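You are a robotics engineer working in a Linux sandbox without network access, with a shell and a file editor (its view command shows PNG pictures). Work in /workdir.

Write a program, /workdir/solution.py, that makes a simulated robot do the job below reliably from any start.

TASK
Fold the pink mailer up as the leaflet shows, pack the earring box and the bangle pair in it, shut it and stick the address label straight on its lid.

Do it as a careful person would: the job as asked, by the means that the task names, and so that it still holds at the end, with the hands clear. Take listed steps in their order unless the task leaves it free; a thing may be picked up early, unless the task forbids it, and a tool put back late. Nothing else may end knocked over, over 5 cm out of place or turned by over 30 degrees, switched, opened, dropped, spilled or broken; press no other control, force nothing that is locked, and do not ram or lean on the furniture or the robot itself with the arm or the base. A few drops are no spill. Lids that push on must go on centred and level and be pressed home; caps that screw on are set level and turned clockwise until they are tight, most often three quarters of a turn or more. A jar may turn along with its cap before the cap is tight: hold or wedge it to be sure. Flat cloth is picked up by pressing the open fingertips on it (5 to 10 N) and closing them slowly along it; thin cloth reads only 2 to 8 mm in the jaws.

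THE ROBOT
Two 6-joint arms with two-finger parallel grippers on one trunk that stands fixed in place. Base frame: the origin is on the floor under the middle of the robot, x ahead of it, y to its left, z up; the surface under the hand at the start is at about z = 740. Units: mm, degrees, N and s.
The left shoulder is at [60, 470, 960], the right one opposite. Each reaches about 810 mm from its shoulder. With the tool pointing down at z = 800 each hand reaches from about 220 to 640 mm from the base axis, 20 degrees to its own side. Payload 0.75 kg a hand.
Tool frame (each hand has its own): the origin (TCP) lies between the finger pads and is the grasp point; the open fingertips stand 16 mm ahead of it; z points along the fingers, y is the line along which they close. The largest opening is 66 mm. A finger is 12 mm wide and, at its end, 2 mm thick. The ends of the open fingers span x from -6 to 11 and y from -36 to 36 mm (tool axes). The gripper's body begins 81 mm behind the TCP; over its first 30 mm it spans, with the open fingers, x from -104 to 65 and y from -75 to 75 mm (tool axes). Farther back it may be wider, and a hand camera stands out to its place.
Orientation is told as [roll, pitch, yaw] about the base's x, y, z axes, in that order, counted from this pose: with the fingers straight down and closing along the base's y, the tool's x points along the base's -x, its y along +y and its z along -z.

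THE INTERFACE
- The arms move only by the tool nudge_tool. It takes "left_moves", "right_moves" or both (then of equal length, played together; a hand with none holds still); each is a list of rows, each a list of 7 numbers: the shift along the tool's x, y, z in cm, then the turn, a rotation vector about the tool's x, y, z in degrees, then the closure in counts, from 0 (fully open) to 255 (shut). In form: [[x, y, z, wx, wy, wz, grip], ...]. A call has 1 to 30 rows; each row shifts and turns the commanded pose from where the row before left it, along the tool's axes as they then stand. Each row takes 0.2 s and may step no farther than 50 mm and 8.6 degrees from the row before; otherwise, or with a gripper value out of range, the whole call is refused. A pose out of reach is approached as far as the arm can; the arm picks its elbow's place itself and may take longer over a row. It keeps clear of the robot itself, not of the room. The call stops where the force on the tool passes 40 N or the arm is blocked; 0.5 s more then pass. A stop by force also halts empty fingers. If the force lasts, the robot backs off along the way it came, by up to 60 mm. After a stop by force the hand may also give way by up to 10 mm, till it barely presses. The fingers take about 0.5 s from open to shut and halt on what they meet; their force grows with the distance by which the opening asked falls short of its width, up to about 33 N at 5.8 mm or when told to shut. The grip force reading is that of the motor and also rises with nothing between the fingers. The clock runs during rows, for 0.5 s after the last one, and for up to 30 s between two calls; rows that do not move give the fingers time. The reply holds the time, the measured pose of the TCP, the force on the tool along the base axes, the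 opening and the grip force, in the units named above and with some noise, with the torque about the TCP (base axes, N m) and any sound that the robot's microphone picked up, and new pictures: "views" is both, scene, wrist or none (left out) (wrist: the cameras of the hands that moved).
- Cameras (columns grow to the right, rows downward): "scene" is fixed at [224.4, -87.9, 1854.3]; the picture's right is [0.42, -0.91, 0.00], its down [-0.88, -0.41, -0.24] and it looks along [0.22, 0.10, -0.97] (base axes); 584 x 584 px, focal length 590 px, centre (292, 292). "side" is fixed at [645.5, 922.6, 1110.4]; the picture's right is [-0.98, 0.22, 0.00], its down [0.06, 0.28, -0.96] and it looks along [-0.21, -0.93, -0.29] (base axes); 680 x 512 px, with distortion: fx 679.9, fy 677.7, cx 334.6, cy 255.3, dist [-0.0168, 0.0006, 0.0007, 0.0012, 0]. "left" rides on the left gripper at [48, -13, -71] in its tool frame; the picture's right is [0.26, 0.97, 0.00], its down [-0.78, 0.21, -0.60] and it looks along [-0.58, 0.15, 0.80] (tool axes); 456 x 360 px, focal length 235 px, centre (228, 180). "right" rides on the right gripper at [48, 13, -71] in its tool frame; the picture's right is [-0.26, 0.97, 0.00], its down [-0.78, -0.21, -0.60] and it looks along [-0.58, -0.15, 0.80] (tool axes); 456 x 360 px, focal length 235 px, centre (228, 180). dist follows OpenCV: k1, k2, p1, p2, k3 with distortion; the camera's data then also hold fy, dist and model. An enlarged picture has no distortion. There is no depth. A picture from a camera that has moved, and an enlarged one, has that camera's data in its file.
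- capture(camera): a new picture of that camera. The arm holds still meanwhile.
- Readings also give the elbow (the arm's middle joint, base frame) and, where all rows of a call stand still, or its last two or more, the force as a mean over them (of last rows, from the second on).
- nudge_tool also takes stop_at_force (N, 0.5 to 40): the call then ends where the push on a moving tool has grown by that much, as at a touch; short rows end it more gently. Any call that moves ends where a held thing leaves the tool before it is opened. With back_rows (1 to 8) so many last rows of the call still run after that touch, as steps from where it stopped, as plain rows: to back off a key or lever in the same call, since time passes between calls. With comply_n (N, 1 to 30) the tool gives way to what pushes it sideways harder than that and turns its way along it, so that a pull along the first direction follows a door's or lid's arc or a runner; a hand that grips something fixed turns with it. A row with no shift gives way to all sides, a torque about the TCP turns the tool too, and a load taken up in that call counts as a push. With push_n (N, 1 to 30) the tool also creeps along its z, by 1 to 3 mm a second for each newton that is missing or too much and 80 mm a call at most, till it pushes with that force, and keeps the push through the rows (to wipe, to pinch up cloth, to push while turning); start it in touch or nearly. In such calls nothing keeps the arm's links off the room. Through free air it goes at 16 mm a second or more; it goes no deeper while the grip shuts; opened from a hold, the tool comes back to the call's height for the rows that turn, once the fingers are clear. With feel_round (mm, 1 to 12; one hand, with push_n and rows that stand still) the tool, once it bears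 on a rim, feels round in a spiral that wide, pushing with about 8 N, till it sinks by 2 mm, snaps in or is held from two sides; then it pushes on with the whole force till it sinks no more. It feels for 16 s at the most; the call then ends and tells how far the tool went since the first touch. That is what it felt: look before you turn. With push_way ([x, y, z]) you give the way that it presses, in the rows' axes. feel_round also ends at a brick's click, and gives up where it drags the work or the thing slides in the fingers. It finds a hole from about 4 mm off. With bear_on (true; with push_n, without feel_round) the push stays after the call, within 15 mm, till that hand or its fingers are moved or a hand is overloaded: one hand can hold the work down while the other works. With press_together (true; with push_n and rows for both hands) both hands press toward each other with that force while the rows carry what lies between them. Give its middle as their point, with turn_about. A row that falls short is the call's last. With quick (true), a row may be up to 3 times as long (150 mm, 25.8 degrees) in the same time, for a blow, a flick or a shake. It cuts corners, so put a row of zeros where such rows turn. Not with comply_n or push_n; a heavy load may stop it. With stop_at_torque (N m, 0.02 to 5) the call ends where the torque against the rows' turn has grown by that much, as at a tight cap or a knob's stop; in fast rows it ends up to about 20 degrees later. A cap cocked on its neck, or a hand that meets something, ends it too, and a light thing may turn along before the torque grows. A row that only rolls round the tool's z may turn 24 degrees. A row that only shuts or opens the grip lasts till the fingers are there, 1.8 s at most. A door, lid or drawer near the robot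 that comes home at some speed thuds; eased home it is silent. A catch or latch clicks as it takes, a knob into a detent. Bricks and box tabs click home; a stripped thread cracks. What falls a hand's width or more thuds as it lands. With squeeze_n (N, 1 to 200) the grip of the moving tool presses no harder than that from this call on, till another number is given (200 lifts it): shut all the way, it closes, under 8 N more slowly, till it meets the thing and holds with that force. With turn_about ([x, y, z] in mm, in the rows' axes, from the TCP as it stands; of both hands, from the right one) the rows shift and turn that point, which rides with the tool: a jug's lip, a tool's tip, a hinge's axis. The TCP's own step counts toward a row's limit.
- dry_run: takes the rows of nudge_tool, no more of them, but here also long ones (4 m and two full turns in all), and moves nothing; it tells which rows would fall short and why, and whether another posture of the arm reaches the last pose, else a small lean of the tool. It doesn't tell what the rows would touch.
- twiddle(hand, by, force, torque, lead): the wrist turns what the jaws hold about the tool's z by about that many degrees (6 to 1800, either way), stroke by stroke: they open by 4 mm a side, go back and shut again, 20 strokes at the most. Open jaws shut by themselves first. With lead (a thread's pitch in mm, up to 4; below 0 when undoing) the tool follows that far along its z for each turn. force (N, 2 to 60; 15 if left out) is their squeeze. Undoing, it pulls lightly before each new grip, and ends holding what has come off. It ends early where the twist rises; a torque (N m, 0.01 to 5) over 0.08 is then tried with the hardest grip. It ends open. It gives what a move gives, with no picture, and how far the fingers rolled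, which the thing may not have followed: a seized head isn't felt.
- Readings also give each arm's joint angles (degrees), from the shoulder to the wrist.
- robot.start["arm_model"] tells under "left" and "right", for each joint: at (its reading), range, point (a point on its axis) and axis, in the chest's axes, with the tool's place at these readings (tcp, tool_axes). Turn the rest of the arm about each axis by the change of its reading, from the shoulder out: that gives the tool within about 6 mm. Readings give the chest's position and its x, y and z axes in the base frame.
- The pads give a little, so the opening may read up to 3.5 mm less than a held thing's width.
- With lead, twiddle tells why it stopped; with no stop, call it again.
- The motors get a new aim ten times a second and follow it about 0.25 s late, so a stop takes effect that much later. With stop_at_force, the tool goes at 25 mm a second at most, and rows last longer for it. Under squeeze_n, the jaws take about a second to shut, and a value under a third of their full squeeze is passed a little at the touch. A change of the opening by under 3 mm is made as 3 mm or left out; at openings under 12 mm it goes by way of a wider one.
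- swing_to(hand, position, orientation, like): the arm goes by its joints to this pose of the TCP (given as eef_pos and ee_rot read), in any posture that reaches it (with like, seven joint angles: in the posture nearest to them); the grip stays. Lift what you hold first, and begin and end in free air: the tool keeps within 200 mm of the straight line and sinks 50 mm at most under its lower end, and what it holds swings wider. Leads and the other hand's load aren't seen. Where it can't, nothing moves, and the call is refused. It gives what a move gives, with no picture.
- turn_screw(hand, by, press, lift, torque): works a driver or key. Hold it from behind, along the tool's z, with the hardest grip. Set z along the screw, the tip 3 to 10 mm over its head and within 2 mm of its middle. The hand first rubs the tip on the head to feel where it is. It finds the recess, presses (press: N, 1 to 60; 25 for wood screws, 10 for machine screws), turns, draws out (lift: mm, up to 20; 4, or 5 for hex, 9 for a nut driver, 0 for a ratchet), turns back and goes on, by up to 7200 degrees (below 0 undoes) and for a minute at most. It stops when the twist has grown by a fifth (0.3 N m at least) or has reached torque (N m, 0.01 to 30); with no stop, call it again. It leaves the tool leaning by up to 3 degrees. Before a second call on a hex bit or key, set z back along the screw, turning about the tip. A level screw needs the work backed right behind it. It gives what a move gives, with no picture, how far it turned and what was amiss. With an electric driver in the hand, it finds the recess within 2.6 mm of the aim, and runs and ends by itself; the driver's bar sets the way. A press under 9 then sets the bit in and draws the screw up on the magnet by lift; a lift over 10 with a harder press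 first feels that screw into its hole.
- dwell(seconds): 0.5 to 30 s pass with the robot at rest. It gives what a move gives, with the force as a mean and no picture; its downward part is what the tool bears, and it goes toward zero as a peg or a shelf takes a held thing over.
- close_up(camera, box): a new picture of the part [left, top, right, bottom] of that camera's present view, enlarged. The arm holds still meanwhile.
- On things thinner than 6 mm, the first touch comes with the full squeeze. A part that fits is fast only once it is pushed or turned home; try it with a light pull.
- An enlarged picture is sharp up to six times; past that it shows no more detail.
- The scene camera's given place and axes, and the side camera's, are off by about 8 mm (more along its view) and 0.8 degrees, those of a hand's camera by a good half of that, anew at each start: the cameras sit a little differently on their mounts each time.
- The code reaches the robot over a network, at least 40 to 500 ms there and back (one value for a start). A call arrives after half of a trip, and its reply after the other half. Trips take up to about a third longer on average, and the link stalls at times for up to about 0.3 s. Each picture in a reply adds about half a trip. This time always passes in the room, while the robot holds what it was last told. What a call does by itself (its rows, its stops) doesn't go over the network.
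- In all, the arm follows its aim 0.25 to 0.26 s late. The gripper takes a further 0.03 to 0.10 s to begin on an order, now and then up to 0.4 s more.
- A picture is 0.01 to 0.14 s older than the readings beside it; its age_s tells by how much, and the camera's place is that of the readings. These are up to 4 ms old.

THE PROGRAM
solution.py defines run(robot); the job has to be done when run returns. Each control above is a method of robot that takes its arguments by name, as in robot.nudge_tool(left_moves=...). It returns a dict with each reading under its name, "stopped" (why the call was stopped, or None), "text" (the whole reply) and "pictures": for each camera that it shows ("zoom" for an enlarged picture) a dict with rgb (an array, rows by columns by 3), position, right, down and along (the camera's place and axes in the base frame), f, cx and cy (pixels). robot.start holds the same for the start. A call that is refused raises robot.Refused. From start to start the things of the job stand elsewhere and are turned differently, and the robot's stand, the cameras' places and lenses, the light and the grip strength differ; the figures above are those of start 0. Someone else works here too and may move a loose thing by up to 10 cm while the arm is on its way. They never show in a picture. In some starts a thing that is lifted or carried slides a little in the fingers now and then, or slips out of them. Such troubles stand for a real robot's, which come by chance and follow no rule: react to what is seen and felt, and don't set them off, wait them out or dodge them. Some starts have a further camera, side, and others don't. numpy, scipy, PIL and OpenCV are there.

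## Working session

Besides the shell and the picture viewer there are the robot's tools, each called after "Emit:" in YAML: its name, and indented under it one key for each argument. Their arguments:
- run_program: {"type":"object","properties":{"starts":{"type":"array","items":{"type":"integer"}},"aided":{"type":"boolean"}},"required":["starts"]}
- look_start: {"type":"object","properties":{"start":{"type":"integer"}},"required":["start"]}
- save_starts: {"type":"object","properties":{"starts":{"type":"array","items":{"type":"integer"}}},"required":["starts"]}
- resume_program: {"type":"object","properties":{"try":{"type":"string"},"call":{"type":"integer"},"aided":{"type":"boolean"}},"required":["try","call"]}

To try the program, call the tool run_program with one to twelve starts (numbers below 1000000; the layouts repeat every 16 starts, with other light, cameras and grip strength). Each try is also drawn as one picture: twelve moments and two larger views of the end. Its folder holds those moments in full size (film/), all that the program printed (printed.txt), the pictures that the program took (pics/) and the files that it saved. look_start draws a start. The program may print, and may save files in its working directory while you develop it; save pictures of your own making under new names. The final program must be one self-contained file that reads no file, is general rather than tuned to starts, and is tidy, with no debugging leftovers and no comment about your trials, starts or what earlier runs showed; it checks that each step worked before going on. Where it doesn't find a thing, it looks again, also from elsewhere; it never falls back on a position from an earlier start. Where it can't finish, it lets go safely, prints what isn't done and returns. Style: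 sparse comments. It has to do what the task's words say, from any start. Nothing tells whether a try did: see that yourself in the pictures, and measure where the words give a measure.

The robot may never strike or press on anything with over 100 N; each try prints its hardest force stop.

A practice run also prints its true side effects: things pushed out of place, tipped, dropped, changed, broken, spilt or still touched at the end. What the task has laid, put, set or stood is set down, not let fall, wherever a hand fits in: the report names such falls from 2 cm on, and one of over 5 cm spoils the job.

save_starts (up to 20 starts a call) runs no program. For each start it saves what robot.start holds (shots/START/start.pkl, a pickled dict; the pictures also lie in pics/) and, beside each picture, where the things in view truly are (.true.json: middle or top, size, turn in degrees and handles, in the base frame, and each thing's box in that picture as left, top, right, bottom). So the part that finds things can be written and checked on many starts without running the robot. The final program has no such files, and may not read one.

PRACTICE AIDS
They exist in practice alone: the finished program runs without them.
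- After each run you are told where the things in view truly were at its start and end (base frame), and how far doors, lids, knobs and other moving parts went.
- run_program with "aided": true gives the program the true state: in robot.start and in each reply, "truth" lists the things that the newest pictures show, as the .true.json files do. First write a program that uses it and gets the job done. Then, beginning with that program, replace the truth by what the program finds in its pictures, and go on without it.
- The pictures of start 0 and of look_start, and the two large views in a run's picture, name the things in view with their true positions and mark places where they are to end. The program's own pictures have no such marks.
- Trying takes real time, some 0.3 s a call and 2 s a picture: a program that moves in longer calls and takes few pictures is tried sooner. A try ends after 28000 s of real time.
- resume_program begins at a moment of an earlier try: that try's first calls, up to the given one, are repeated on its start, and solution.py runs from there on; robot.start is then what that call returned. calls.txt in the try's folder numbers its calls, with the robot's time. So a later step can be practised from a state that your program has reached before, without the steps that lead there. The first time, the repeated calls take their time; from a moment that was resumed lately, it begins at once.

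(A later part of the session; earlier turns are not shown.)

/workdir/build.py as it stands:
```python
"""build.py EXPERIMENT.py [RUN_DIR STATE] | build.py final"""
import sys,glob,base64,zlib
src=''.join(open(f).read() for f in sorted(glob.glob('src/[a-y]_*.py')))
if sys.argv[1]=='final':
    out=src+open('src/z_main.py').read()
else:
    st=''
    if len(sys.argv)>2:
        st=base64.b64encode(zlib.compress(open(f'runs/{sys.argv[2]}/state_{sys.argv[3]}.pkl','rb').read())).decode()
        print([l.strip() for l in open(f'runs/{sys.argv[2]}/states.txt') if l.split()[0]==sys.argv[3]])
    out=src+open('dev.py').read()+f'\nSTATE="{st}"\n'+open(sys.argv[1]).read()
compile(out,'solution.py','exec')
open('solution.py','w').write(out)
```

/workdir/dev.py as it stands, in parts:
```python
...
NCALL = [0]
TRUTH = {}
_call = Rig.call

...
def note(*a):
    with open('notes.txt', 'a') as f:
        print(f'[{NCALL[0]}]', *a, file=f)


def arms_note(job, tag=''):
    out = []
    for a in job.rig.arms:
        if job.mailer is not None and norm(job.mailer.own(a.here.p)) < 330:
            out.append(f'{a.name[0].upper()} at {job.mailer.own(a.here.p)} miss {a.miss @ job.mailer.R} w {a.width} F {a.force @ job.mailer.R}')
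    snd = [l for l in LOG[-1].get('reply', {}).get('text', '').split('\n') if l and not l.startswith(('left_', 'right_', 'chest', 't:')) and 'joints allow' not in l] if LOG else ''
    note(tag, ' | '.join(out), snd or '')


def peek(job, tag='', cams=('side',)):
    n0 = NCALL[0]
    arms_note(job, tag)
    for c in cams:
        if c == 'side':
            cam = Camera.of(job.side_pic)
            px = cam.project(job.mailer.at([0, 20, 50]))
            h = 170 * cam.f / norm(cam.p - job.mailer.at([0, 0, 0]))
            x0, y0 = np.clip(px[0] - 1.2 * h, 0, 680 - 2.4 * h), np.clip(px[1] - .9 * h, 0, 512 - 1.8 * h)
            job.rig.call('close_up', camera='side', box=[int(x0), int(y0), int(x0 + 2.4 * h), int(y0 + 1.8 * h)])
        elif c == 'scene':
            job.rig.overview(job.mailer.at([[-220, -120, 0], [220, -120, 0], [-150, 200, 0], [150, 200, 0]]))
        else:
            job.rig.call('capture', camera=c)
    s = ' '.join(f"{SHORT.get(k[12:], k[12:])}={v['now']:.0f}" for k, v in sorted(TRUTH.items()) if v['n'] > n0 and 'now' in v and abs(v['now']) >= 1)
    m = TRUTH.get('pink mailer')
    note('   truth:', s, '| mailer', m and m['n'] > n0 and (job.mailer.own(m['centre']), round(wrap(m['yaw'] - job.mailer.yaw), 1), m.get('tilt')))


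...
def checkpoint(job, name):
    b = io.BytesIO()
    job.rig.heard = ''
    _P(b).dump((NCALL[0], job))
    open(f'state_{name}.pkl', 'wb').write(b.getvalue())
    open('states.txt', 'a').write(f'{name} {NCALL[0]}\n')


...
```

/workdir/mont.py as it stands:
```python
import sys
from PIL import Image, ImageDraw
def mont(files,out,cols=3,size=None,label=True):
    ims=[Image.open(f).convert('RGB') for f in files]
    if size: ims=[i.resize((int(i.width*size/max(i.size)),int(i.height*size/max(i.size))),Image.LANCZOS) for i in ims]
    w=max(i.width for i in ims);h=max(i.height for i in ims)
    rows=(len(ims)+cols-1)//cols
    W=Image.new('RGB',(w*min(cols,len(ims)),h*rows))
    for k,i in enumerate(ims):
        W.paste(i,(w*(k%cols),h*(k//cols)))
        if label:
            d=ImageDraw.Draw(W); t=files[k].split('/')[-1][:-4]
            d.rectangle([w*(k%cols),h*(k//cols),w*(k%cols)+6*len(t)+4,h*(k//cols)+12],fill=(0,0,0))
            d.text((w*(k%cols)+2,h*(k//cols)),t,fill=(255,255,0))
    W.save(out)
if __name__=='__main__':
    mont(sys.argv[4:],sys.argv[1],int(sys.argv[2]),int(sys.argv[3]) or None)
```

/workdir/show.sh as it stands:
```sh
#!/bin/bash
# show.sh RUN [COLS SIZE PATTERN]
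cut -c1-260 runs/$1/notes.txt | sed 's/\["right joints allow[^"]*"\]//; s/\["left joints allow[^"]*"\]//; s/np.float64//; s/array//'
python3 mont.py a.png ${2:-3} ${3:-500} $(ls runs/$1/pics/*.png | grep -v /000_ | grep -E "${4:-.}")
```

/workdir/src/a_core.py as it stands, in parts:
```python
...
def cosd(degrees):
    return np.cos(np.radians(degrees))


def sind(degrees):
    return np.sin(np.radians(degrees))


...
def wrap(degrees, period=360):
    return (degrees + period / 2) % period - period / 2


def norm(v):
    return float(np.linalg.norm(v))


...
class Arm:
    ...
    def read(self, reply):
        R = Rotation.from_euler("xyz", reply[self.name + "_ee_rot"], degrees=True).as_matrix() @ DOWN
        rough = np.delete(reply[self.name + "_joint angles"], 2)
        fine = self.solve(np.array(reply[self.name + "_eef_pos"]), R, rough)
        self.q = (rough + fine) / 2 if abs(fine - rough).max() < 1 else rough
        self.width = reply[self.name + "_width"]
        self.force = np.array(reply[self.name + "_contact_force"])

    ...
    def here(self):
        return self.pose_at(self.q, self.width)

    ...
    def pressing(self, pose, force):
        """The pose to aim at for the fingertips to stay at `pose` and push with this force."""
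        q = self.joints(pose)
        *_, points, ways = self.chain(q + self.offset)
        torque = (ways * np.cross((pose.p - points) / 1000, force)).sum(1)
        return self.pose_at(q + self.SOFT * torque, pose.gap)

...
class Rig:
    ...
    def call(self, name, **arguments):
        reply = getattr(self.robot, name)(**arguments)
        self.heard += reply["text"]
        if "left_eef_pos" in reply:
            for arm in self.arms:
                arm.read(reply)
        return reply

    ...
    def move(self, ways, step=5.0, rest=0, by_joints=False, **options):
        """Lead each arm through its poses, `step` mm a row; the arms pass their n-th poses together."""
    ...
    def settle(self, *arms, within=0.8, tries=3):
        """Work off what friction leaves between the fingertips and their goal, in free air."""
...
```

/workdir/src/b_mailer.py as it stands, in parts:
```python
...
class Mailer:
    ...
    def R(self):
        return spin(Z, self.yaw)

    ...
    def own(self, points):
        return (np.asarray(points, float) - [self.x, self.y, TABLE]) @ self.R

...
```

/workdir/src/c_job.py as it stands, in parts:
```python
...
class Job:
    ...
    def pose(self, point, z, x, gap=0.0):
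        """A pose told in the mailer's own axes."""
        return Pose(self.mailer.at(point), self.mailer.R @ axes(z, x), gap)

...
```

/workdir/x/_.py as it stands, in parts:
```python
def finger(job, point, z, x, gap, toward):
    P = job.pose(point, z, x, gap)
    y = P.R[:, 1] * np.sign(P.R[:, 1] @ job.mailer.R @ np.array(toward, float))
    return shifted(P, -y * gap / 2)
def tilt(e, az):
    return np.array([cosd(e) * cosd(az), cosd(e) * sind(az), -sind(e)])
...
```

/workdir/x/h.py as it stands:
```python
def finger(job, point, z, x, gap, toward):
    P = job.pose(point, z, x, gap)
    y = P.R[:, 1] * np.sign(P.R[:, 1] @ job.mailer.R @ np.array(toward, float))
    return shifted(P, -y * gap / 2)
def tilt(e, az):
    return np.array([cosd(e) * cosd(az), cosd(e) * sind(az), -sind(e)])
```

Emit:
resume_program:
  try: "006_start3"
  call: 39
  aided: true

```text
start 3: the program ran to its end; ended at 121 s after 33 calls; force stops 0; side effects: mailer is still touched; picture: runs/009_start3/film.png
truly, at the start (base frame, mm): pink mailer middle [362.0, 34.0, 741.0], turned -92.0 degrees; earring box middle [585.0, 383.0, 760.0], turned -49.0 degrees; pink mailer inside top [366.0, 33.0, 743.0], turned -92.0 degrees; bangle pair middle [499.0, 322.0, 761.0], turned -55.0 degrees; address label middle [447.0, -332.0, 815.0], turned -85.0 degrees; pink mailer left inner wall middle [369.0, 217.0, 741.0], turned to -0.0 degrees (shut 90.0, open 0.0); pink mailer left wall top middle [368.0, 183.0, 741.0], turned to -0.0 degrees (shut 90.0, open 0.0); pink mailer left outer wall middle [366.0, 148.0, 741.0], turned to -0.0 degrees (shut 90.0, open 0.0); pink mailer left front ear middle [284.0, 139.0, 741.0], turned to -0.0 degrees (shut 90.0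, open 0.0); pink mailer left back ear middle [447.0, 133.0, 741.0], turned to 0.0 degrees (shut 90.0, open 0.0); pink mailer left lid wing middle [530.0, 122.0, 741.0], turned to 0.0 degrees (shut 90.0, open 0.0); pink mailer front wall middle [279.0, 37.0, 741.0], turned to 0.0 degrees (shut 90.0, open 0.0); pink mailer right front ear middle [277.0, -66.0, 741.0], turned to -0.0 degrees (shut 90.0, open 0.0); pink mailer back wall middle [445.0, 30.0, 741.0], turned to -0.0 degrees (shut 90.0, open 0.0); order board middle [540.0, 351.0, 745.0], turned -55.0 degrees; pink mailer right outer wall middle [358.0, -81.0, 741.0], turned to -0.0 degrees (shut 90.0, open 0.0)
truly, at the end (base frame, mm): pink mailer middle [361.0, 33.0, 741.0], turned -92.0 degrees; earring box middle [585.0, 383.0, 760.0], turned -49.0 degrees; pink mailer inside top [365.0, 33.0, 743.0], turned -92.0 degrees; bangle pair middle [499.0, 322.0, 761.0], turned -55.0 degrees; address label middle [447.0, -332.0, 815.0], turned -85.0 degrees; pink mailer left outer wall middle [365.0, 148.0, 741.0], turned to 0.0 degrees (shut 90.0, open 0.0); pink mailer left back ear middle [446.0, 133.0, 741.0], turned to 0.0 degrees (shut 90.0, open 0.0); pink mailer back wall middle [445.0, 31.0, 741.0], turned to 0.0 degrees (shut 90.0, open 0.0); pink mailer left wall top middle [367.0, 183.0, 742.0], turned to -0.0 degrees (shut 90.0, open 0.0); pink mailer right outer wall middle [357.0, -81.0, 742.0], turned to 0.0 degrees (shut 90.0, open 0.0); pink mailer front wall middle [279.0, 36.0, 742.0], turned to 0.3 degrees (shut 90.0, open 0.0); pink mailer right front ear middle [276.0, -66.0, 742.0], turned to -0.0 degrees (shut 90.0, open 0.0); pink mailer left front ear middle [283.0, 139.0, 742.0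], turned to 0.0 degrees (shut 90.0, open 0.0); pink mailer right wall top middle [356.0, -116.0, 742.0], turned to -0.0 degrees (shut 90.0, open 0.0); pink mailer left inner wall middle [368.0, 217.0, 742.0], turned to -0.0 degrees (shut 90.0, open 0.0); pink mailer right back ear middle [439.0, -72.0, 742.0], turned to 0.0 degrees (shut 90.0, open 0.0)
truly, parts that move: pink mailer left inner wall turns from 90 (shut) to 0 (open) degrees: -0 at the start, -0 to -0 on the way, -0 at the end; pink mailer left wall top turns from 90 (shut) to 0 (open) degrees: -0 at the start, -0 to -0 on the way, -0 at the end; pink mailer left outer wall turns from 90 (shut) to 0 (open) degrees: -0 at the start, -0 to -0 on the way, 0 at the end; pink mailer left front ear turns from 90 (shut) to 0 (open) degrees: -0 at the start, -0 to -0 on the way, 0 at the end; pink mailer left back ear turns from 90 (shut) to 0 (open) degrees: 0 at the start, 0 to 0 on the way, 0 at the end; pink mailer left lid wing turns from 90 (shut) to 0 (open) degrees: 0 at the start, 0 to 0 on the way, 0 at the end; pink mailer front wall turns from 90 (shut) to 0 (open) degrees: 0 at the start, 0 to 0.3 on the way, 0.3 at the end; pink mailer right front ear turns from 90 (shut) to 0 (open) degrees: -0 at the start, -0 to -0 on the way, -0 at the end
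```

```bash
cd /workdir && ./show.sh 009_start3 5 300
```

```text
[44] above L at [-55.2  15.2  10. ] miss [-0.2  0.2  0. ] w 0.0 F [-0.6 -0.1 -1.8] | R at [ 44.7 -86.9  12.5] miss [-0.3  0.6  0.8] w 65.9 F [ 3.2 -1.7 -0.2] 
[45] down L at [-53.7  15.4   2.8] miss [ 8.1  7.9 13.2] w 0.0 F [ 3.3  2.3 11.1] | R at [ 43.2 -85.3   9.8] miss [-1.8  1.2  3.3] w 65.9 F [ 1.7 -0.5  0.5] 
[46] pushed L at [-53.7  15.4   2.8] miss [ 8.1  7.9 13.2] w 0.0 F [ 1.6  1.9 11.4] | R at [ 44.9 -81.8   7. ] miss [-2.4 -8.7 -0.3] w 65.9 F [ 4.6 -5.2  1.3] 
[47]    truth:  | mailer (([0.4, 6.8, 1. ]), (0.0), 0)
[48] 20 L at [-53.7  15.4   2.8] miss [ 8.   7.9 13.2] w 0.0 F [ 2.5  1.5 12.9] | R at [ 50.  -70.4  25.8] miss [ 1.9 -0.2 -1.4] w 65.9 F [ 0.4  0.5 -2. ] 
[49]    truth:  | mailer (([0.4, 6.8, 1. ]), (0.0), 0)
[50] 50 L at [-53.7  15.3   2.8] miss [ 8.   7.9 13.2] w 0.0 F [ 1.4  2.2 12.2] | R at [ 47.1 -59.4  53.5] miss [ 2.1 -0.1 -0.8] w 65.9 F [ 1.  -0.3 -1.9] 
[51]    truth:  | mailer (([0.4, 6.8, 1. ]), (0.0), 0)
[52] rel L at [-53.7  15.3   2.8] miss [ 8.   7.9 13.2] w 0.0 F [ 2.2  2.6 11.9] | R at [ 45.2 -76.3  46.5] miss [0.2 1.2 0.8] w 65.9 F [-3.4  1.7 -0.1] 
[53]    truth:  | mailer (([0.4, 6.8, 1. ]), (0.0), 0)
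[54] y-70 L at [-54.   15.5   2.8] miss [ 7.7  8.  13.3] w 0.0 F [ 1.6  1.6 11.9] | R at [ 47.  -36.7  47.2] miss [ 2.   0.8 -0.6] w 65.9 F [ 3.8 -2.7  1.3] 
[55]    truth:  | mailer (([0.4, 6.8, 1. ]), (0.0), 0)
[56] rel L at [-54.   15.5   2.8] miss [ 7.7  8.  13.3] w 0.0 F [ 2.2  1.7 12.7] | R at [ 45.7 -63.8  46.4] miss [ 0.7  1.7 -1.3] w 65.9 F [-3.1  0.9 -2.3] 
[57]    truth:  | mailer (([0.4, 6.8, 1. ]), (0.0), 0)
[58] y-53 L at [-54.   15.4   2.8] miss [ 7.7  7.9 13.3] w 0.0 F [ 2.6  1.  12.5] | R at [ 46.9 -21.   47.3] miss [ 1.9 -0.5 -0.4] w 65.9 F [ 2.7 -1.7 -0.3] 
[59]    truth:  | mailer (([0.4, 6.8, 1. ]), (0.0), 0)
[60] rel L at [-54.1  15.4   2.7] miss [ 7.6  7.9 13.2] w 0.0 F [ 2.2  1.8 12.6] | R at [ 44.8 -48.   47.2] miss [-0.2  0.5 -0.5] w 65.9 F [-4.4  2.5 -0.4] 
[61]    truth:  | mailer (([0.4, 6.8, 1. ]), (0.0), 0)
[62] y-40 L at [-54.1  15.4   2.7] miss [ 7.6  7.9 13.2] w 0.0 F [ 1.9  1.8 13.8] | R at [47.6 -7.2 47.8] miss [2.6 0.3 0.1] w 65.9 F [ 4.3 -2.1  0.6] 
[63]    truth:  | mailer (([0.4, 6.8, 1. ]), (0.0), 0)
[64] rel L at [-54.2  15.4   2.7] miss [ 7.5  7.9 13.2] w 0.0 F [ 2.2  2.4 12.7] | R at [ 46.1 -33.9  47.9] miss [1.1 1.6 0.2] w 65.9 F [-3.3  0.7 -1.4] 
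[65]    truth:  | mailer (([0.4, 6.8, 1. ]), (0.0), 0)
[66] y-28 L at [-54.2  15.4   2.7] miss [ 7.5  7.9 13.2] w 0.0 F [ 1.2  1.7 12.1] | R at [46.3  3.4 47.8] miss [ 1.3 -1.1  0.1] w 65.9 F [ 4.3 -3.3  0.3] 
[67]    truth:  | mailer (([0.4, 6.8, 1. ]), (0.0), 0)
[68] rel L at [-54.2  15.4   2.7] miss [ 7.5  7.9 13.2] w 0.0 F [ 1.5  1.7 12.7] | R at [ 46.1 -22.5  47. ] miss [ 1.1  1.  -0.7] w 65.9 F [-4.3  2.8 -1.2] 
[69]    truth:  | mailer (([0.4, 6.8, 1. ]), (0.0), 0)
[70] later L at [-54.3  15.1   2.7] miss [ 7.4  7.6 13.2] w 0.0 F [ 1.7  1.6 12.6] | R at [ 46.4 -24.   49.5] miss [ 1.4 -0.5  1.8] w 65.9 F [-1.   0.8 -0.4] 
[72]    truth:  | mailer (([0.4, 5.8, 1. ]), (0.0), 0)
```

View /workdir/a.png

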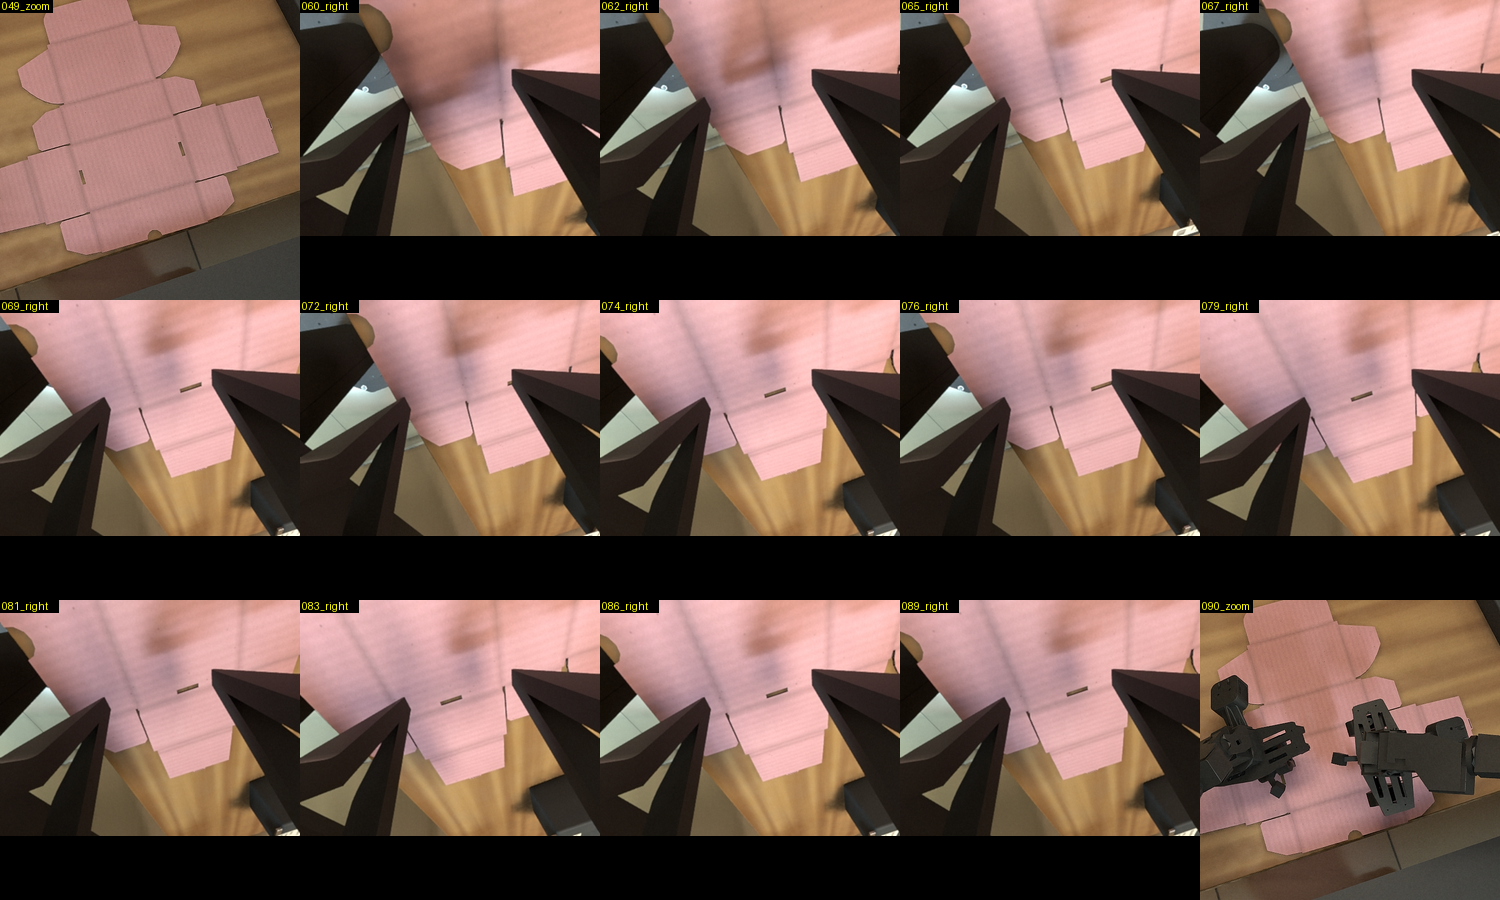

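```bash
cd /workdir && python3 - <<'E'
s=open('dev.py').read()
s=s.replace('''        if job.mailer is not None and norm(job.mailer.own(a.here.p)) < 330:
            out.append(f'{a.name[0].upper()} at {job.mailer.own(a.here.p)} miss {a.miss @ job.mailer.R} w {a.width} F {a.force @ job.mailer.R}')''',
'''        if job.mailer is not None and norm(job.mailer.own(a.here.p)) < 330 and norm(a.here.p - SEEN.get(a.name, 0)) + abs(a.width - SEEN.get(a.name + 'w', 0)) > 0.7:
            SEEN[a.name], SEEN[a.name + 'w'] = a.here.p, a.width
            out.append(f'{a.name[0].upper()} {job.mailer.own(a.here.p)} miss {a.miss @ job.mailer.R} w {a.width} F {np.round(a.force @ job.mailer.R).astype(int)}')''')
s=s.replace("TRUTH = {}","TRUTH = {}\nSEEN = {}")
s=s.replace('''    note('   truth:', s, '| mailer', m and m['n'] > n0 and (job.mailer.own(m['centre']), round(wrap(m['yaw'] - job.mailer.yaw), 1), m.get('tilt')))''',
'''    note('   truth:', s, '|', m and m['n'] > n0 and f"{job.mailer.own(m['centre'])} {wrap(m['yaw'] - job.mailer.yaw):.0f} {m.get('tilt')}")''')
s=s.replace("print(f'[{NCALL[0]}]', *a, file=f)","print(f'{NCALL[0]}', ' '.join(' '.join(map(str, a)).replace('[ ', '[').split(' ')).replace('  ', ' ').replace('  ', ' '), file=f)")
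open('dev.py','w').write(s)
E
cat > x/e5.py <<'E'
def experiment(job):
    rig=job.rig; L,R=job.left,job.right
    hold=lambda z: job.pose([-55,15,z],tilt(60,0),-Y,0)
    rig.move({L:hold(60),R:finger(job,[220,-25,60],tilt(80,180),-Y,66,X)},step=25,by_joints=True)
    rig.move({L:hold(10)},step=10); rig.settle(L)
    rig.move({L:[hold(3),L.pressing(hold(3),-14*Z)]},step=2)
    checkpoint(job,'down')
    for e,F,gap in ((80,5,66),(80,9,66),(65,5,66),(65,9,66),(50,5,66),(35,5,66),(55,5,0)):
        f=lambda x,z: finger(job,[x,-25,z],tilt(e,180),-Y,gap,X)
        pr=lambda a,F: R.pressing(f(153+60*cosd(a),60*sind(a)+0.3+2*cosd(e)),job.mailer.R@np.array([-cosd(a),0,-sind(a)-.3*(a==0)])*F)
        rig.move({R:f(219,25)},step=10); rig.move({R:f(219,6)},step=10); rig.settle(R)
        rig.move({R:[f(218,2*cosd(e)-.5),pr(0,F)]},step=2); arms_note(job,f'e{e} F{F}')
        rig.move({R:[pr(6,F),pr(12,F)]},step=2); peek(job,'up',('right',))
        rig.move({R:f(225,20)},step=6)
E
cat x/h.py x/e5.py > x/_.py; python3 build.py x/_.py 006_start3 survey
```

```text
['survey 39']
```

Emit:
resume_program:
  try: "006_start3"
  call: 39
  aided: true

```text
start 3: the program ran to its end; ended at 154 s after 66 calls; force stops 0; side effects: mailer is still touched; picture: runs/010_start3/film.png
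truly, at the start (base frame, mm): pink mailer middle [362.0, 34.0, 741.0], turned -92.0 degrees; earring box middle [585.0, 383.0, 760.0], turned -49.0 degrees; pink mailer inside top [366.0, 33.0, 743.0], turned -92.0 degrees; bangle pair middle [499.0, 322.0, 761.0], turned -55.0 degrees; address label middle [447.0, -332.0, 815.0], turned -85.0 degrees; pink mailer left inner wall middle [369.0, 217.0, 741.0], turned to -0.0 degrees (shut 90.0, open 0.0); pink mailer left wall top middle [368.0, 183.0, 741.0], turned to -0.0 degrees (shut 90.0, open 0.0); pink mailer left outer wall middle [366.0, 148.0, 741.0], turned to -0.0 degrees (shut 90.0, open 0.0); pink mailer left front ear middle [284.0, 139.0, 741.0], turned to -0.0 degrees (shut 90.0, open 0.0); pink mailer left back ear middle [447.0, 133.0, 741.0], turned to 0.0 degrees (shut 90.0, open 0.0); pink mailer left lid wing middle [530.0, 122.0, 741.0], turned to 0.0 degrees (shut 90.0, open 0.0); pink mailer front wall middle [279.0, 37.0, 741.0], turned to 0.0 degrees (shut 90.0, open 0.0); pink mailer right front ear middle [277.0, -66.0, 741.0], turned to -0.0 degrees (shut 90.0, open 0.0); pink mailer back wall middle [445.0, 30.0, 741.0], turned to -0.0 degrees (shut 90.0, open 0.0); order board middle [540.0, 351.0, 745.0], turned -55.0 degrees; pink mailer right outer wall middle [358.0, -81.0, 741.0], turned to -0.0 degrees (shut 90.0, open 0.0)
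truly, at the end (base frame, mm): pink mailer middle [363.0, 35.0, 741.0], turned -92.0 degrees; earring box middle [585.0, 383.0, 760.0], turned -49.0 degrees; pink mailer inside top [367.0, 34.0, 743.0], turned -92.0 degrees; bangle pair middle [499.0, 322.0, 761.0], turned -55.0 degrees; address label middle [447.0, -332.0, 815.0], turned -85.0 degrees; pink mailer left outer wall middle [368.0, 149.0, 741.0], turned to 0.0 degrees (shut 90.0, open 0.0); pink mailer right inner wall middle [357.0, -149.0, 742.0], turned to 0.7 degrees (shut 90.0, open 0.0); pink mailer left back ear middle [449.0, 134.0, 742.0], turned to 0.0 degrees (shut 90.0, open 0.0); pink mailer left wall top middle [369.0, 184.0, 742.0], turned to -0.0 degrees (shut 90.0, open 0.0); pink mailer right wall top middle [358.0, -115.0, 742.0], turned to 0.5 degrees (shut 90.0, open 0.0); pink mailer back wall middle [447.0, 32.0, 741.0], turned to 0.0 degrees (shut 90.0, open 0.0); pink mailer left front ear middle [286.0, 140.0, 742.0], turned to 0.0 degrees (shut 90.0, open 0.0); pink mailer front wall middle [281.0, 37.0, 742.0], turned to 0.0 degrees (shut 90.0, open 0.0); pink mailer left inner wall middle [370.0, 218.0, 742.0], turned to -0.0 degrees (shut 90.0, open 0.0); pink mailer right outer wall middle [359.0, -80.0, 741.0], turned to -0.0 degrees (shut 90.0, open 0.0); pink mailer right front ear middle [278.0, -65.0, 742.0], turned to -0.0 degrees (shut 90.0, open 0.0)
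truly, parts that move: pink mailer left inner wall turns from 90 (shut) to 0 (open) degrees: -0 at the start, -0 to -0 on the way, -0 at the end; pink mailer left wall top turns from 90 (shut) to 0 (open) degrees: -0 at the start, -0 to -0 on the way, -0 at the end; pink mailer left outer wall turns from 90 (shut) to 0 (open) degrees: -0 at the start, -0 to -0 on the way, 0 at the end; pink mailer left front ear turns from 90 (shut) to 0 (open) degrees: -0 at the start, -0 to -0 on the way, 0 at the end; pink mailer left back ear turns from 90 (shut) to 0 (open) degrees: 0 at the start, 0 to 0 on the way, 0 at the end; pink mailer left lid wing turns from 90 (shut) to 0 (open) degrees: 0 at the start, 0 to 0 on the way, 0 at the end; pink mailer front wall turns from 90 (shut) to 0 (open) degrees: 0 at the start, 0 to 0 on the way, 0 at the end; pink mailer right front ear turns from 90 (shut) to 0 (open) degrees: -0 at the start, -0 to -0 on the way, -0 at the end
```

```bash
cd /workdir && ./show.sh 010_start3 4 350 right
```

```text
51 e80 F5 L [-56.2 15.8 2.8] miss [8.2 11.4 18.6] w 0.0 F [1 0 18] | R [183. -25.2 6. ] miss [9.6 2.1 -2.3] w 65.9 F [8 -3 3] 
52 up R [182.3 -24.8 16.3] miss [10.2 2.3 -4.8] w 65.9 F [5 -1 -2] 
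53  truth: Ri=3 Ro=2 Rt=3 | [0.4 7.8 1. ] 0 0
59 e80 F9 R [182.1 -24.5 5.9] miss [14.3 4.7 -4. ] w 65.9 F [12 -5 6] 
60 up R [181.6 -24.4 15.3] miss [15.3 4.5 -7.6] w 65.9 F [8 -2 -2] 
61  truth: Ri=3 Ro=2 Rt=3 | [0.4 7.8 1. ] 0 0
67 e65 F5 L [-57. 16.2 2.9] miss [7.5 11.8 18.7] w 0.0 F [1 0 20] | R [184.8 -25.2 14.2] miss [7.4 2.7 -2.4] w 65.9 F [9 -3 5] 
68 up R [183.9 -25.4 26.1] miss [7.9 2.2 -3.3] w 65.9 F [5 0 -2] 
69  truth: Ri=3 Ro=3 Rt=3 | [-0.6 7.8 1. ] 0 0
76 e65 F9 R [184. -23.6 14.7] miss [11.1 6.8 -3.2] w 65.9 F [10 -4 6] 
77 up R [182. -24.3 25.8] miss [10.6 5.6 -5.2] w 65.9 F [6 0 -2] 
78  truth: Ri=5 Ro=2 Rt=5 | [-0.6 7.8 1. ] 0 0
85 e50 F5 R [189.1 -23.5 22.2] miss [6.8 5. -2. ] w 65.9 F [7 -2 4] 
86 up R [188.1 -22.1 32.2] miss [7.2 6.1 -4.9] w 65.9 F [7 0 -2] 
87  truth: Ri=3 Ro=2 Rt=3 | [-0.6 7.8 1. ] 0 0
94 e35 F5 L [-57.8 16.1 2.5] miss [6.6 11.7 18.3] w 0.0 F [0 -1 20] | R [195. -25.9 28.3] miss [5.6 2.5 -1.6] w 65.9 F [7 -2 4] 
95 up R [194.2 -25.8 38.9] miss [6.1 2.4 -3.9] w 65.9 F [4 2 -2] 
96  truth: Ri=4 Rt=4 | [-0.6 7.8 1. ] 0 0
102 e55 F5 R [214.1 -25.8 0.7] miss [6.7 2.2 -2.2] w 0.0 F [6 -1 2] 
103 up R [212.7 -24.1 12.8] miss [6.6 3.7 -2.9] w 0.0 F [7 0 -2] 
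104  truth: Ri=5 Ro=2 Rt=5 | [-1.6 7.8 1. ] 0 0
```

View /workdir/a.png

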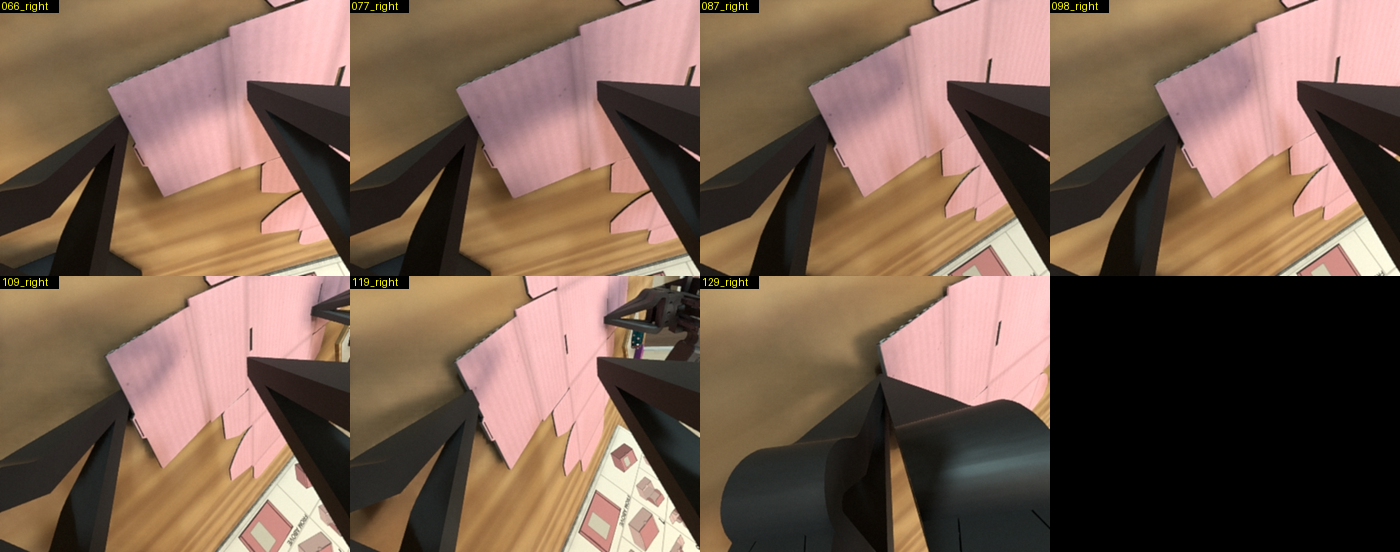

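```bash
cd /workdir && cat > x/e4.py <<'E'
def experiment(job):
    rig=job.rig; L,R=job.left,job.right
    f=lambda y,z,e=78: finger(job,[45,y,z],tilt(e,90),-X,66,-Y)
    arc=lambda a,r: f(-51.5-r*cosd(a),r*sind(a)-0.5)
    rig.move({R:f(-122,60)},step=25,by_joints=True)
    rig.move({R:f(-120,6)},step=10); rig.settle(R); arms_note(job,'above')
    pr=lambda a,F: R.pressing(arc(a,62.7),job.mailer.R@np.array([0,cosd(a),-sind(a)-.3*(a==0)])*F)
    rig.move({R:[f(-119,-.5),pr(0,6)]},step=2); arms_note(job,'pushed')
    rig.move({R:[pr(10,6),pr(20,6)]},step=3); peek(job,'20',('right',))
    rig.move({R:[pr(30,5),pr(40,3),pr(50,1)]},step=3); peek(job,'50',('right',))
    rig.move({R:f(-112,42)},step=3); peek(job,'rel',('right',))
    checkpoint(job,'half')
    for y in (-70,-53,-40,-28):
        rig.move({R:f(y,42)},step=5); peek(job,f'y{y}',('right',))
        rig.move({R:f(y-32,42)},step=5); peek(job,'rel',('right',))
    rig.call('dwell',seconds=20); peek(job,'later',('right','scene'))
E
cat x/h.py x/e4.py > x/_.py; python3 build.py x/_.py 010_start3 down
```

```text
['down 45']
```

Emit:
resume_program:
  try: "010_start3"
  call: 45
  aided: true

```text
start 3: the program ran to its end; ended at 131 s after 29 calls; force stops 0; side effects: mailer is still touched; picture: runs/011_start3/film.png
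truly, at the start (base frame, mm): pink mailer middle [362.0, 34.0, 741.0], turned -92.0 degrees; earring box middle [585.0, 383.0, 760.0], turned -49.0 degrees; pink mailer inside top [366.0, 33.0, 743.0], turned -92.0 degrees; bangle pair middle [499.0, 322.0, 761.0], turned -55.0 degrees; address label middle [447.0, -332.0, 815.0], turned -85.0 degrees; pink mailer left inner wall middle [369.0, 217.0, 741.0], turned to -0.0 degrees (shut 90.0, open 0.0); pink mailer left wall top middle [368.0, 183.0, 741.0], turned to -0.0 degrees (shut 90.0, open 0.0); pink mailer left outer wall middle [366.0, 148.0, 741.0], turned to -0.0 degrees (shut 90.0, open 0.0); pink mailer left front ear middle [284.0, 139.0, 741.0], turned to -0.0 degrees (shut 90.0, open 0.0); pink mailer left back ear middle [447.0, 133.0, 741.0], turned to 0.0 degrees (shut 90.0, open 0.0); pink mailer left lid wing middle [530.0, 122.0, 741.0], turned to 0.0 degrees (shut 90.0, open 0.0); pink mailer front wall middle [279.0, 37.0, 741.0], turned to 0.0 degrees (shut 90.0, open 0.0); pink mailer right front ear middle [277.0, -66.0, 741.0], turned to -0.0 degrees (shut 90.0, open 0.0); pink mailer back wall middle [445.0, 30.0, 741.0], turned to -0.0 degrees (shut 90.0, open 0.0); order board middle [540.0, 351.0, 745.0], turned -55.0 degrees; pink mailer right outer wall middle [358.0, -81.0, 741.0], turned to -0.0 degrees (shut 90.0, open 0.0)
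truly, at the end (base frame, mm): pink mailer middle [365.0, 33.0, 741.0], turned -91.0 degrees; earring box middle [585.0, 383.0, 760.0], turned -49.0 degrees; pink mailer inside top [369.0, 33.0, 743.0], turned -91.0 degrees; bangle pair middle [499.0, 322.0, 761.0], turned -55.0 degrees; address label middle [447.0, -332.0, 815.0], turned -85.0 degrees; pink mailer left outer wall middle [366.0, 148.0, 742.0], turned to 0.0 degrees (shut 90.0, open 0.0); pink mailer left back ear middle [448.0, 134.0, 742.0], turned to 0.0 degrees (shut 90.0, open 0.0); pink mailer left wall top middle [367.0, 183.0, 742.0], turned to -0.0 degrees (shut 90.0, open 0.0); pink mailer back wall middle [448.0, 32.0, 741.0], turned to 0.0 degrees (shut 90.0, open 0.0); pink mailer front wall middle [282.0, 34.0, 742.0], turned to 0.0 degrees (shut 90.0, open 0.0); pink mailer right front ear middle [282.0, -69.0, 742.0], turned to -0.0 degrees (shut 90.0, open 0.0); pink mailer right outer wall middle [363.0, -82.0, 742.0], turned to 0.1 degrees (shut 90.0, open 0.0); pink mailer left front ear middle [285.0, 137.0, 742.0], turned to 0.0 degrees (shut 90.0, open 0.0); pink mailer left inner wall middle [367.0, 217.0, 742.0], turned to -0.0 degrees (shut 90.0, open 0.0); pink mailer right wall top middle [362.0, -117.0, 742.0], turned to -0.0 degrees (shut 90.0, open 0.0); pink mailer right back ear middle [445.0, -71.0, 742.0], turned to 0.0 degrees (shut 90.0, open 0.0)
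truly, parts that move: pink mailer left inner wall turns from 90 (shut) to 0 (open) degrees: -0 at the start, -0 to -0 on the way, -0 at the end; pink mailer left wall top turns from 90 (shut) to 0 (open) degrees: -0 at the start, -0 to -0 on the way, -0 at the end; pink mailer left outer wall turns from 90 (shut) to 0 (open) degrees: -0 at the start, -0 to -0 on the way, 0 at the end; pink mailer left front ear turns from 90 (shut) to 0 (open) degrees: -0 at the start, -0 to -0 on the way, 0 at the end; pink mailer left back ear turns from 90 (shut) to 0 (open) degrees: 0 at the start, 0 to 0 on the way, 0 at the end; pink mailer left lid wing turns from 90 (shut) to 0 (open) degrees: 0 at the start, 0 to 0 on the way, 0 at the end; pink mailer front wall turns from 90 (shut) to 0 (open) degrees: 0 at the start, 0 to 0 on the way, 0 at the end; pink mailer right front ear turns from 90 (shut) to 0 (open) degrees: -0 at the start, -0 to -0 on the way, -0 at the end
```

```bash
cd /workdir && ./show.sh 011_start3 6 260
```

```text
48 above L [-56.1 16.1 2.9] miss [8.3 11.7 18.7] w 0.0 F [1 0 19] | R [44.9 -88. 13.2] miss [-0.1 -0.3 0.3] w 65.9 F [3 -1 1] 
49 pushed R [46.5 -81.2 7. ] miss [-5. -15.6 1.1] w 65.9 F [3 -6 4] 
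50 20 R [53.3 -60.9 26.3] miss [1.8 1.8 -0.4] w 65.9 F [0 0 -1] 
51  truth: | [0.3 9.8 1. ] 1 0
52 50 R [47.1 -57.1 53.6] miss [0.9 0.8 0.2] w 65.9 F [-1 -1 -2] 
53  truth: | [0.3 9.8 1. ] 1 0
54 rel R [45.5 -77.2 48.3] miss [0.5 2.5 -0.5] w 65.9 F [-3 1 -2] 
55  truth: | [0.3 9.8 1. ] 1 0
56 y-70 R [47.2 -36.6 48.2] miss [2.2 1.1 -0.6] w 65.9 F [4 -2 1] 
57  truth: | [0.3 9.8 1. ] 1 0
58 rel R [46.6 -66.9 49.4] miss [1.6 2.8 0.5] w 65.9 F [-4 2 -1] 
59  truth: | [0.3 9.8 1. ] 1 0
60 y-53 R [46.3 -19.4 48.9] miss [1.3 1.3 0. ] w 65.9 F [4 -2 0] 
61  truth: | [0.3 9.8 1. ] 1 0
62 rel R [46.5 -50.1 49. ] miss [1.5 2.6 0.1] w 65.9 F [-5 2 -2] 
63  truth: | [0.3 9.8 1. ] 1 0
64 y-40 R [47.4 -6.3 48.4] miss [2.4 1.4 -0.5] w 65.9 F [4 -2 -1] 
65  truth: | [0.3 9.8 1. ] 1 0
66 rel R [48.2 -36.6 48.5] miss [3.2 3.2 -0.4] w 65.9 F [-3 2 -1] 
67  truth: | [0.3 9.8 1. ] 1 0
68 y-28 R [47.9 4.8 48.9] miss [2.9 0.5 0. ] w 65.9 F [3 -2 1] 
69  truth: | [0.3 9.8 1. ] 1 0
70 rel R [47.4 -25.9 48.7] miss [2.4 1.8 -0.1] w 65.9 F [-3 2 -1] 
71  truth: | [0.3 9.8 1. ] 1 0
72 later L [-56.6 16.7 2.9] miss [7.8 12.3 18.6] w 0.0 F [0 0 18] | R [47.4 -27.4 51.1] miss [2.4 0.4 2.2] w 65.9 F [-1 1 0] 
74  truth: | [0.3 9.8 1. ] 1 0
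```

View /workdir/a.png

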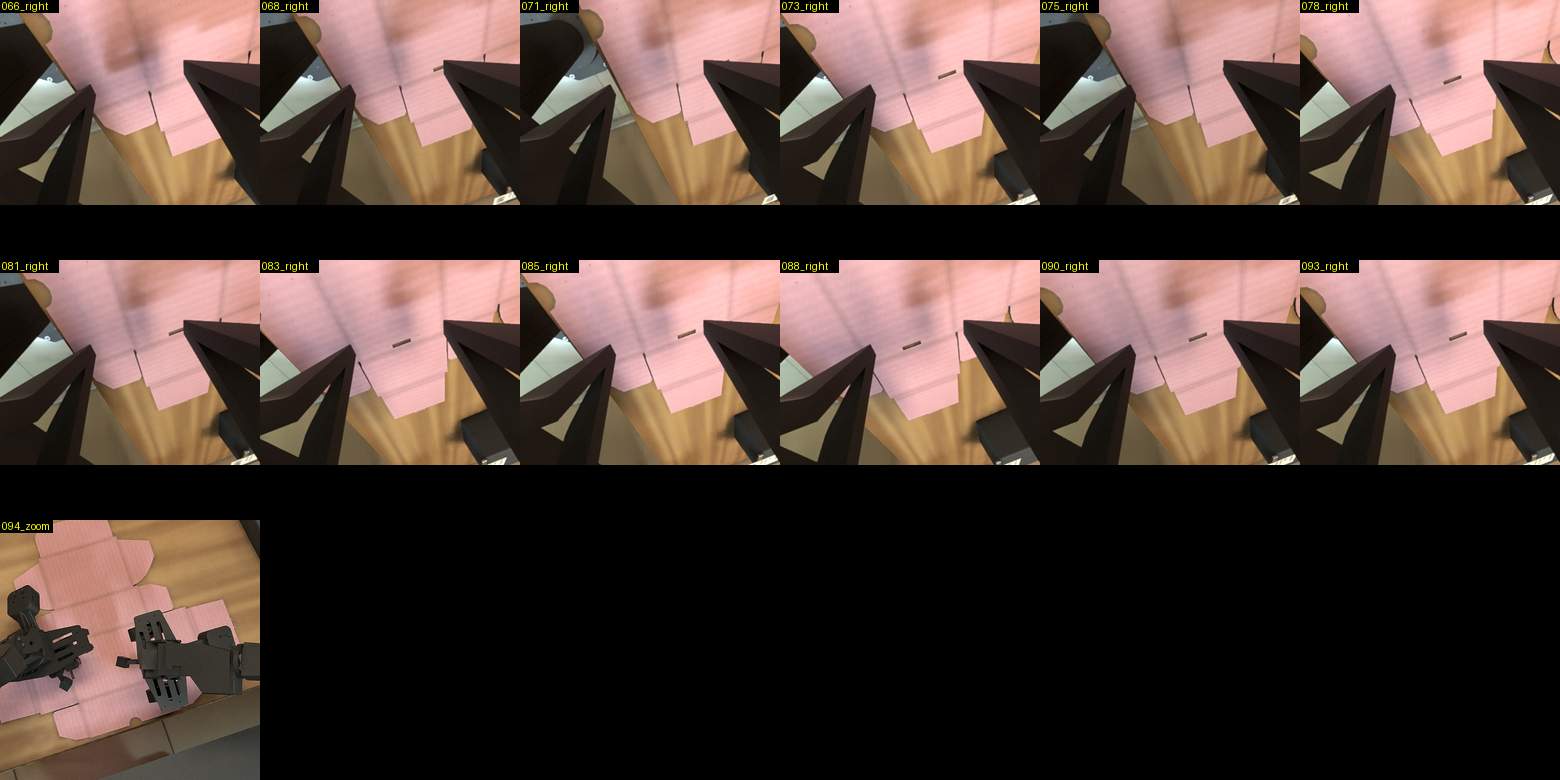

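```bash
cd /workdir && cat > x/e4.py <<'E'
def experiment(job):
    rig=job.rig; L,R=job.left,job.right
    f=lambda y,z,e=78: finger(job,[45,y,z],tilt(e,90),-X,66,-Y)
    arc=lambda a,r: f(-51.5-r*cosd(a),r*sind(a)-0.5)
    rig.move({R:f(-122,60)},step=25,by_joints=True)
    rig.move({R:f(-120,6)},step=10); rig.settle(R); arms_note(job,'above')
    pr=lambda a,F: R.pressing(arc(a,62.7),job.mailer.R@np.array([0,cosd(a),-sind(a)-.3*(a==0)])*F)
    rig.move({R:[f(-119,-.5),pr(0,6)]},step=2); arms_note(job,'pushed')
    for a in (.01,2,4,6,9):
        rig.move({R:pr(a,6)},step=2); peek(job,f'{a}',())
        rig.call('close_up',camera='right',box=[90,130,210,230]); note([(k[12:],v['now']) for k,v in TRUTH.items() if v['n']==NCALL[0] and 'now' in v])
E
cat x/h.py x/e4.py > x/_.py; python3 build.py x/_.py 010_start3 down
```

```text
['down 45']
```

Emit:
resume_program:
  try: "010_start3"
  call: 45
  aided: true

```text
start 3: the program ran to its end; ended at 89 s after 16 calls; force stops 0; side effects: mailer is still touched; picture: runs/012_start3/film.png
truly, at the start (base frame, mm): pink mailer middle [362.0, 34.0, 741.0], turned -92.0 degrees; earring box middle [585.0, 383.0, 760.0], turned -49.0 degrees; pink mailer inside top [366.0, 33.0, 743.0], turned -92.0 degrees; bangle pair middle [499.0, 322.0, 761.0], turned -55.0 degrees; address label middle [447.0, -332.0, 815.0], turned -85.0 degrees; pink mailer left inner wall middle [369.0, 217.0, 741.0], turned to -0.0 degrees (shut 90.0, open 0.0); pink mailer left wall top middle [368.0, 183.0, 741.0], turned to -0.0 degrees (shut 90.0, open 0.0); pink mailer left outer wall middle [366.0, 148.0, 741.0], turned to -0.0 degrees (shut 90.0, open 0.0); pink mailer left front ear middle [284.0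, 139.0, 741.0], turned to -0.0 degrees (shut 90.0, open 0.0); pink mailer left back ear middle [447.0, 133.0, 741.0], turned to 0.0 degrees (shut 90.0, open 0.0); pink mailer left lid wing middle [530.0, 122.0, 741.0], turned to 0.0 degrees (shut 90.0, open 0.0); pink mailer front wall middle [279.0, 37.0, 741.0], turned to 0.0 degrees (shut 90.0, open 0.0); pink mailer right front ear middle [277.0, -66.0, 741.0], turned to -0.0 degrees (shut 90.0, open 0.0); pink mailer back wall middle [445.0, 30.0, 741.0], turned to -0.0 degrees (shut 90.0, open 0.0); order board middle [540.0, 351.0, 745.0], turned -55.0 degrees; pink mailer right outer wall middle [358.0, -81.0, 741.0], turned to -0.0 degrees (shut 90.0, open 0.0)
truly, at the end (base frame, mm): pink mailer middle [364.0, 33.0, 741.0], turned -91.0 degrees; earring box middle [585.0, 383.0, 760.0], turned -49.0 degrees; pink mailer inside top [368.0, 33.0, 743.0], turned -91.0 degrees; bangle pair middle [499.0, 322.0, 761.0], turned -55.0 degrees; address label middle [447.0, -332.0, 815.0], turned -85.0 degrees; pink mailer left outer wall middle [367.0, 148.0, 741.0], turned to 0.0 degrees (shut 90.0, open 0.0); pink mailer right front ear middle [280.0, -68.0, 742.0], turned to -0.0 degrees (shut 90.0, open 0.0); pink mailer front wall middle [281.0, 35.0, 742.0], turned to 0.4 degrees (shut 90.0, open 0.0); pink mailer left back ear middle [448.0, 133.0, 742.0], turned to 0.1 degrees (shut 90.0, open 0.0); pink mailer left wall top middle [368.0, 183.0, 742.0], turned to -0.0 degrees (shut 90.0, open 0.0); pink mailer back wall middle [447.0, 31.0, 742.0], turned to 0.1 degrees (shut 90.0, open 0.0); pink mailer right outer wall middle [361.0, -82.0, 742.0], turned to 0.2 degrees (shut 90.0, open 0.0); pink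 mailer left front ear middle [285.0, 137.0, 742.0], turned to 0.0 degrees (shut 90.0, open 0.0); pink mailer left inner wall middle [369.0, 217.0, 742.0], turned to -0.0 degrees (shut 90.0, open 0.0); pink mailer right wall top middle [360.0, -117.0, 742.0], turned to 0.0 degrees (shut 90.0, open 0.0); pink mailer left lid wing middle [531.0, 124.0, 742.0], turned to 0.0 degrees (shut 90.0, open 0.0)
truly, parts that move: pink mailer left inner wall turns from 90 (shut) to 0 (open) degrees: -0 at the start, -0 to -0 on the way, -0 at the end; pink mailer left wall top turns from 90 (shut) to 0 (open) degrees: -0 at the start, -0 to -0 on the way, -0 at the end; pink mailer left outer wall turns from 90 (shut) to 0 (open) degrees: -0 at the start, -0 to -0 on the way, 0 at the end; pink mailer left front ear turns from 90 (shut) to 0 (open) degrees: -0 at the start, -0 to -0 on the way, 0 at the end; pink mailer left back ear turns from 90 (shut) to 0 (open) degrees: 0 at the start, 0 to 0.1 on the way, 0.1 at the end; pink mailer left lid wing turns from 90 (shut) to 0 (open) degrees: 0 at the start, 0 to 0 on the way, 0 at the end; pink mailer front wall turns from 90 (shut) to 0 (open) degrees: 0 at the start, 0 to 0.4 on the way, 0.4 at the end; pink mailer right front ear turns from 90 (shut) to 0 (open) degrees: -0 at the start, -0 to -0 on the way, -0 at the end
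```

```bash
cd /workdir && ./show.sh 012_start3 6 260 | grep -v truth
```

```text
50 above L [-56.1 15.9 2.9] miss [8.3 11.5 18.7] w 0.0 F [1 0 18] | R [45.4 -87.5 12.4] miss [0.4 0.2 -0.4] w 65.9 F [-2 0 1] 
51 pushed R [47.3 -82.9 5. ] miss [-4.1 -17.3 -0.9] w 65.9 F [5 -7 4] 
52 0.01 
53 [('front wall', 0.0), ('left outer wall', 0.0), ('right front ear', -0.0), ('left back ear', 0.0), ('left wall top', -0.0), ('back wall', 0.0), ('left front ear', 0.0), ('right outer wall', -0.0), ('left inner wall', -0.0), ('right wall top', -0.0), ('left 
54 2 
55 [('front wall', 0.0), ('left outer wall', 0.0), ('right front ear', -0.0), ('left back ear', 0.0), ('left wall top', -0.0), ('back wall', 0.0), ('left front ear', 0.0), ('right outer wall', -0.0), ('left inner wall', -0.0), ('right wall top', -0.0), ('left 
56 4 
57 [('front wall', 0.0), ('left outer wall', 0.0), ('right front ear', -0.0), ('left back ear', 0.0), ('left wall top', -0.0), ('back wall', 0.0), ('left front ear', 0.0), ('right outer wall', -0.0), ('left inner wall', -0.0), ('right wall top', -0.0), ('left 
58 6 R [47.4 -82.9 6.5] miss [-3. -18.1 -7.6] w 65.9 F [-1 -7 -7] 
59 [('front wall', 0.0), ('left outer wall', 0.0), ('right front ear', -0.0), ('left back ear', 0.0), ('left wall top', -0.0), ('back wall', 0.0), ('left front ear', 0.0), ('right outer wall', -0.0), ('left inner wall', -0.0), ('right wall top', -0.0), ('left 
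60 9 R [52.2 -62.2 16.9] miss [1.5 2.4 0. ] w 65.9 F [-1 0 -1] 
61 [('front wall', 0.4), ('left outer wall', 0.0), ('right front ear', -0.0), ('left back ear', 0.1), ('left wall top', -0.0), ('back wall', 0.1), ('left front ear', 0.0), ('right outer wall', 0.2), ('left inner wall', -0.0), ('right wall top', 0.0), ('left li
```

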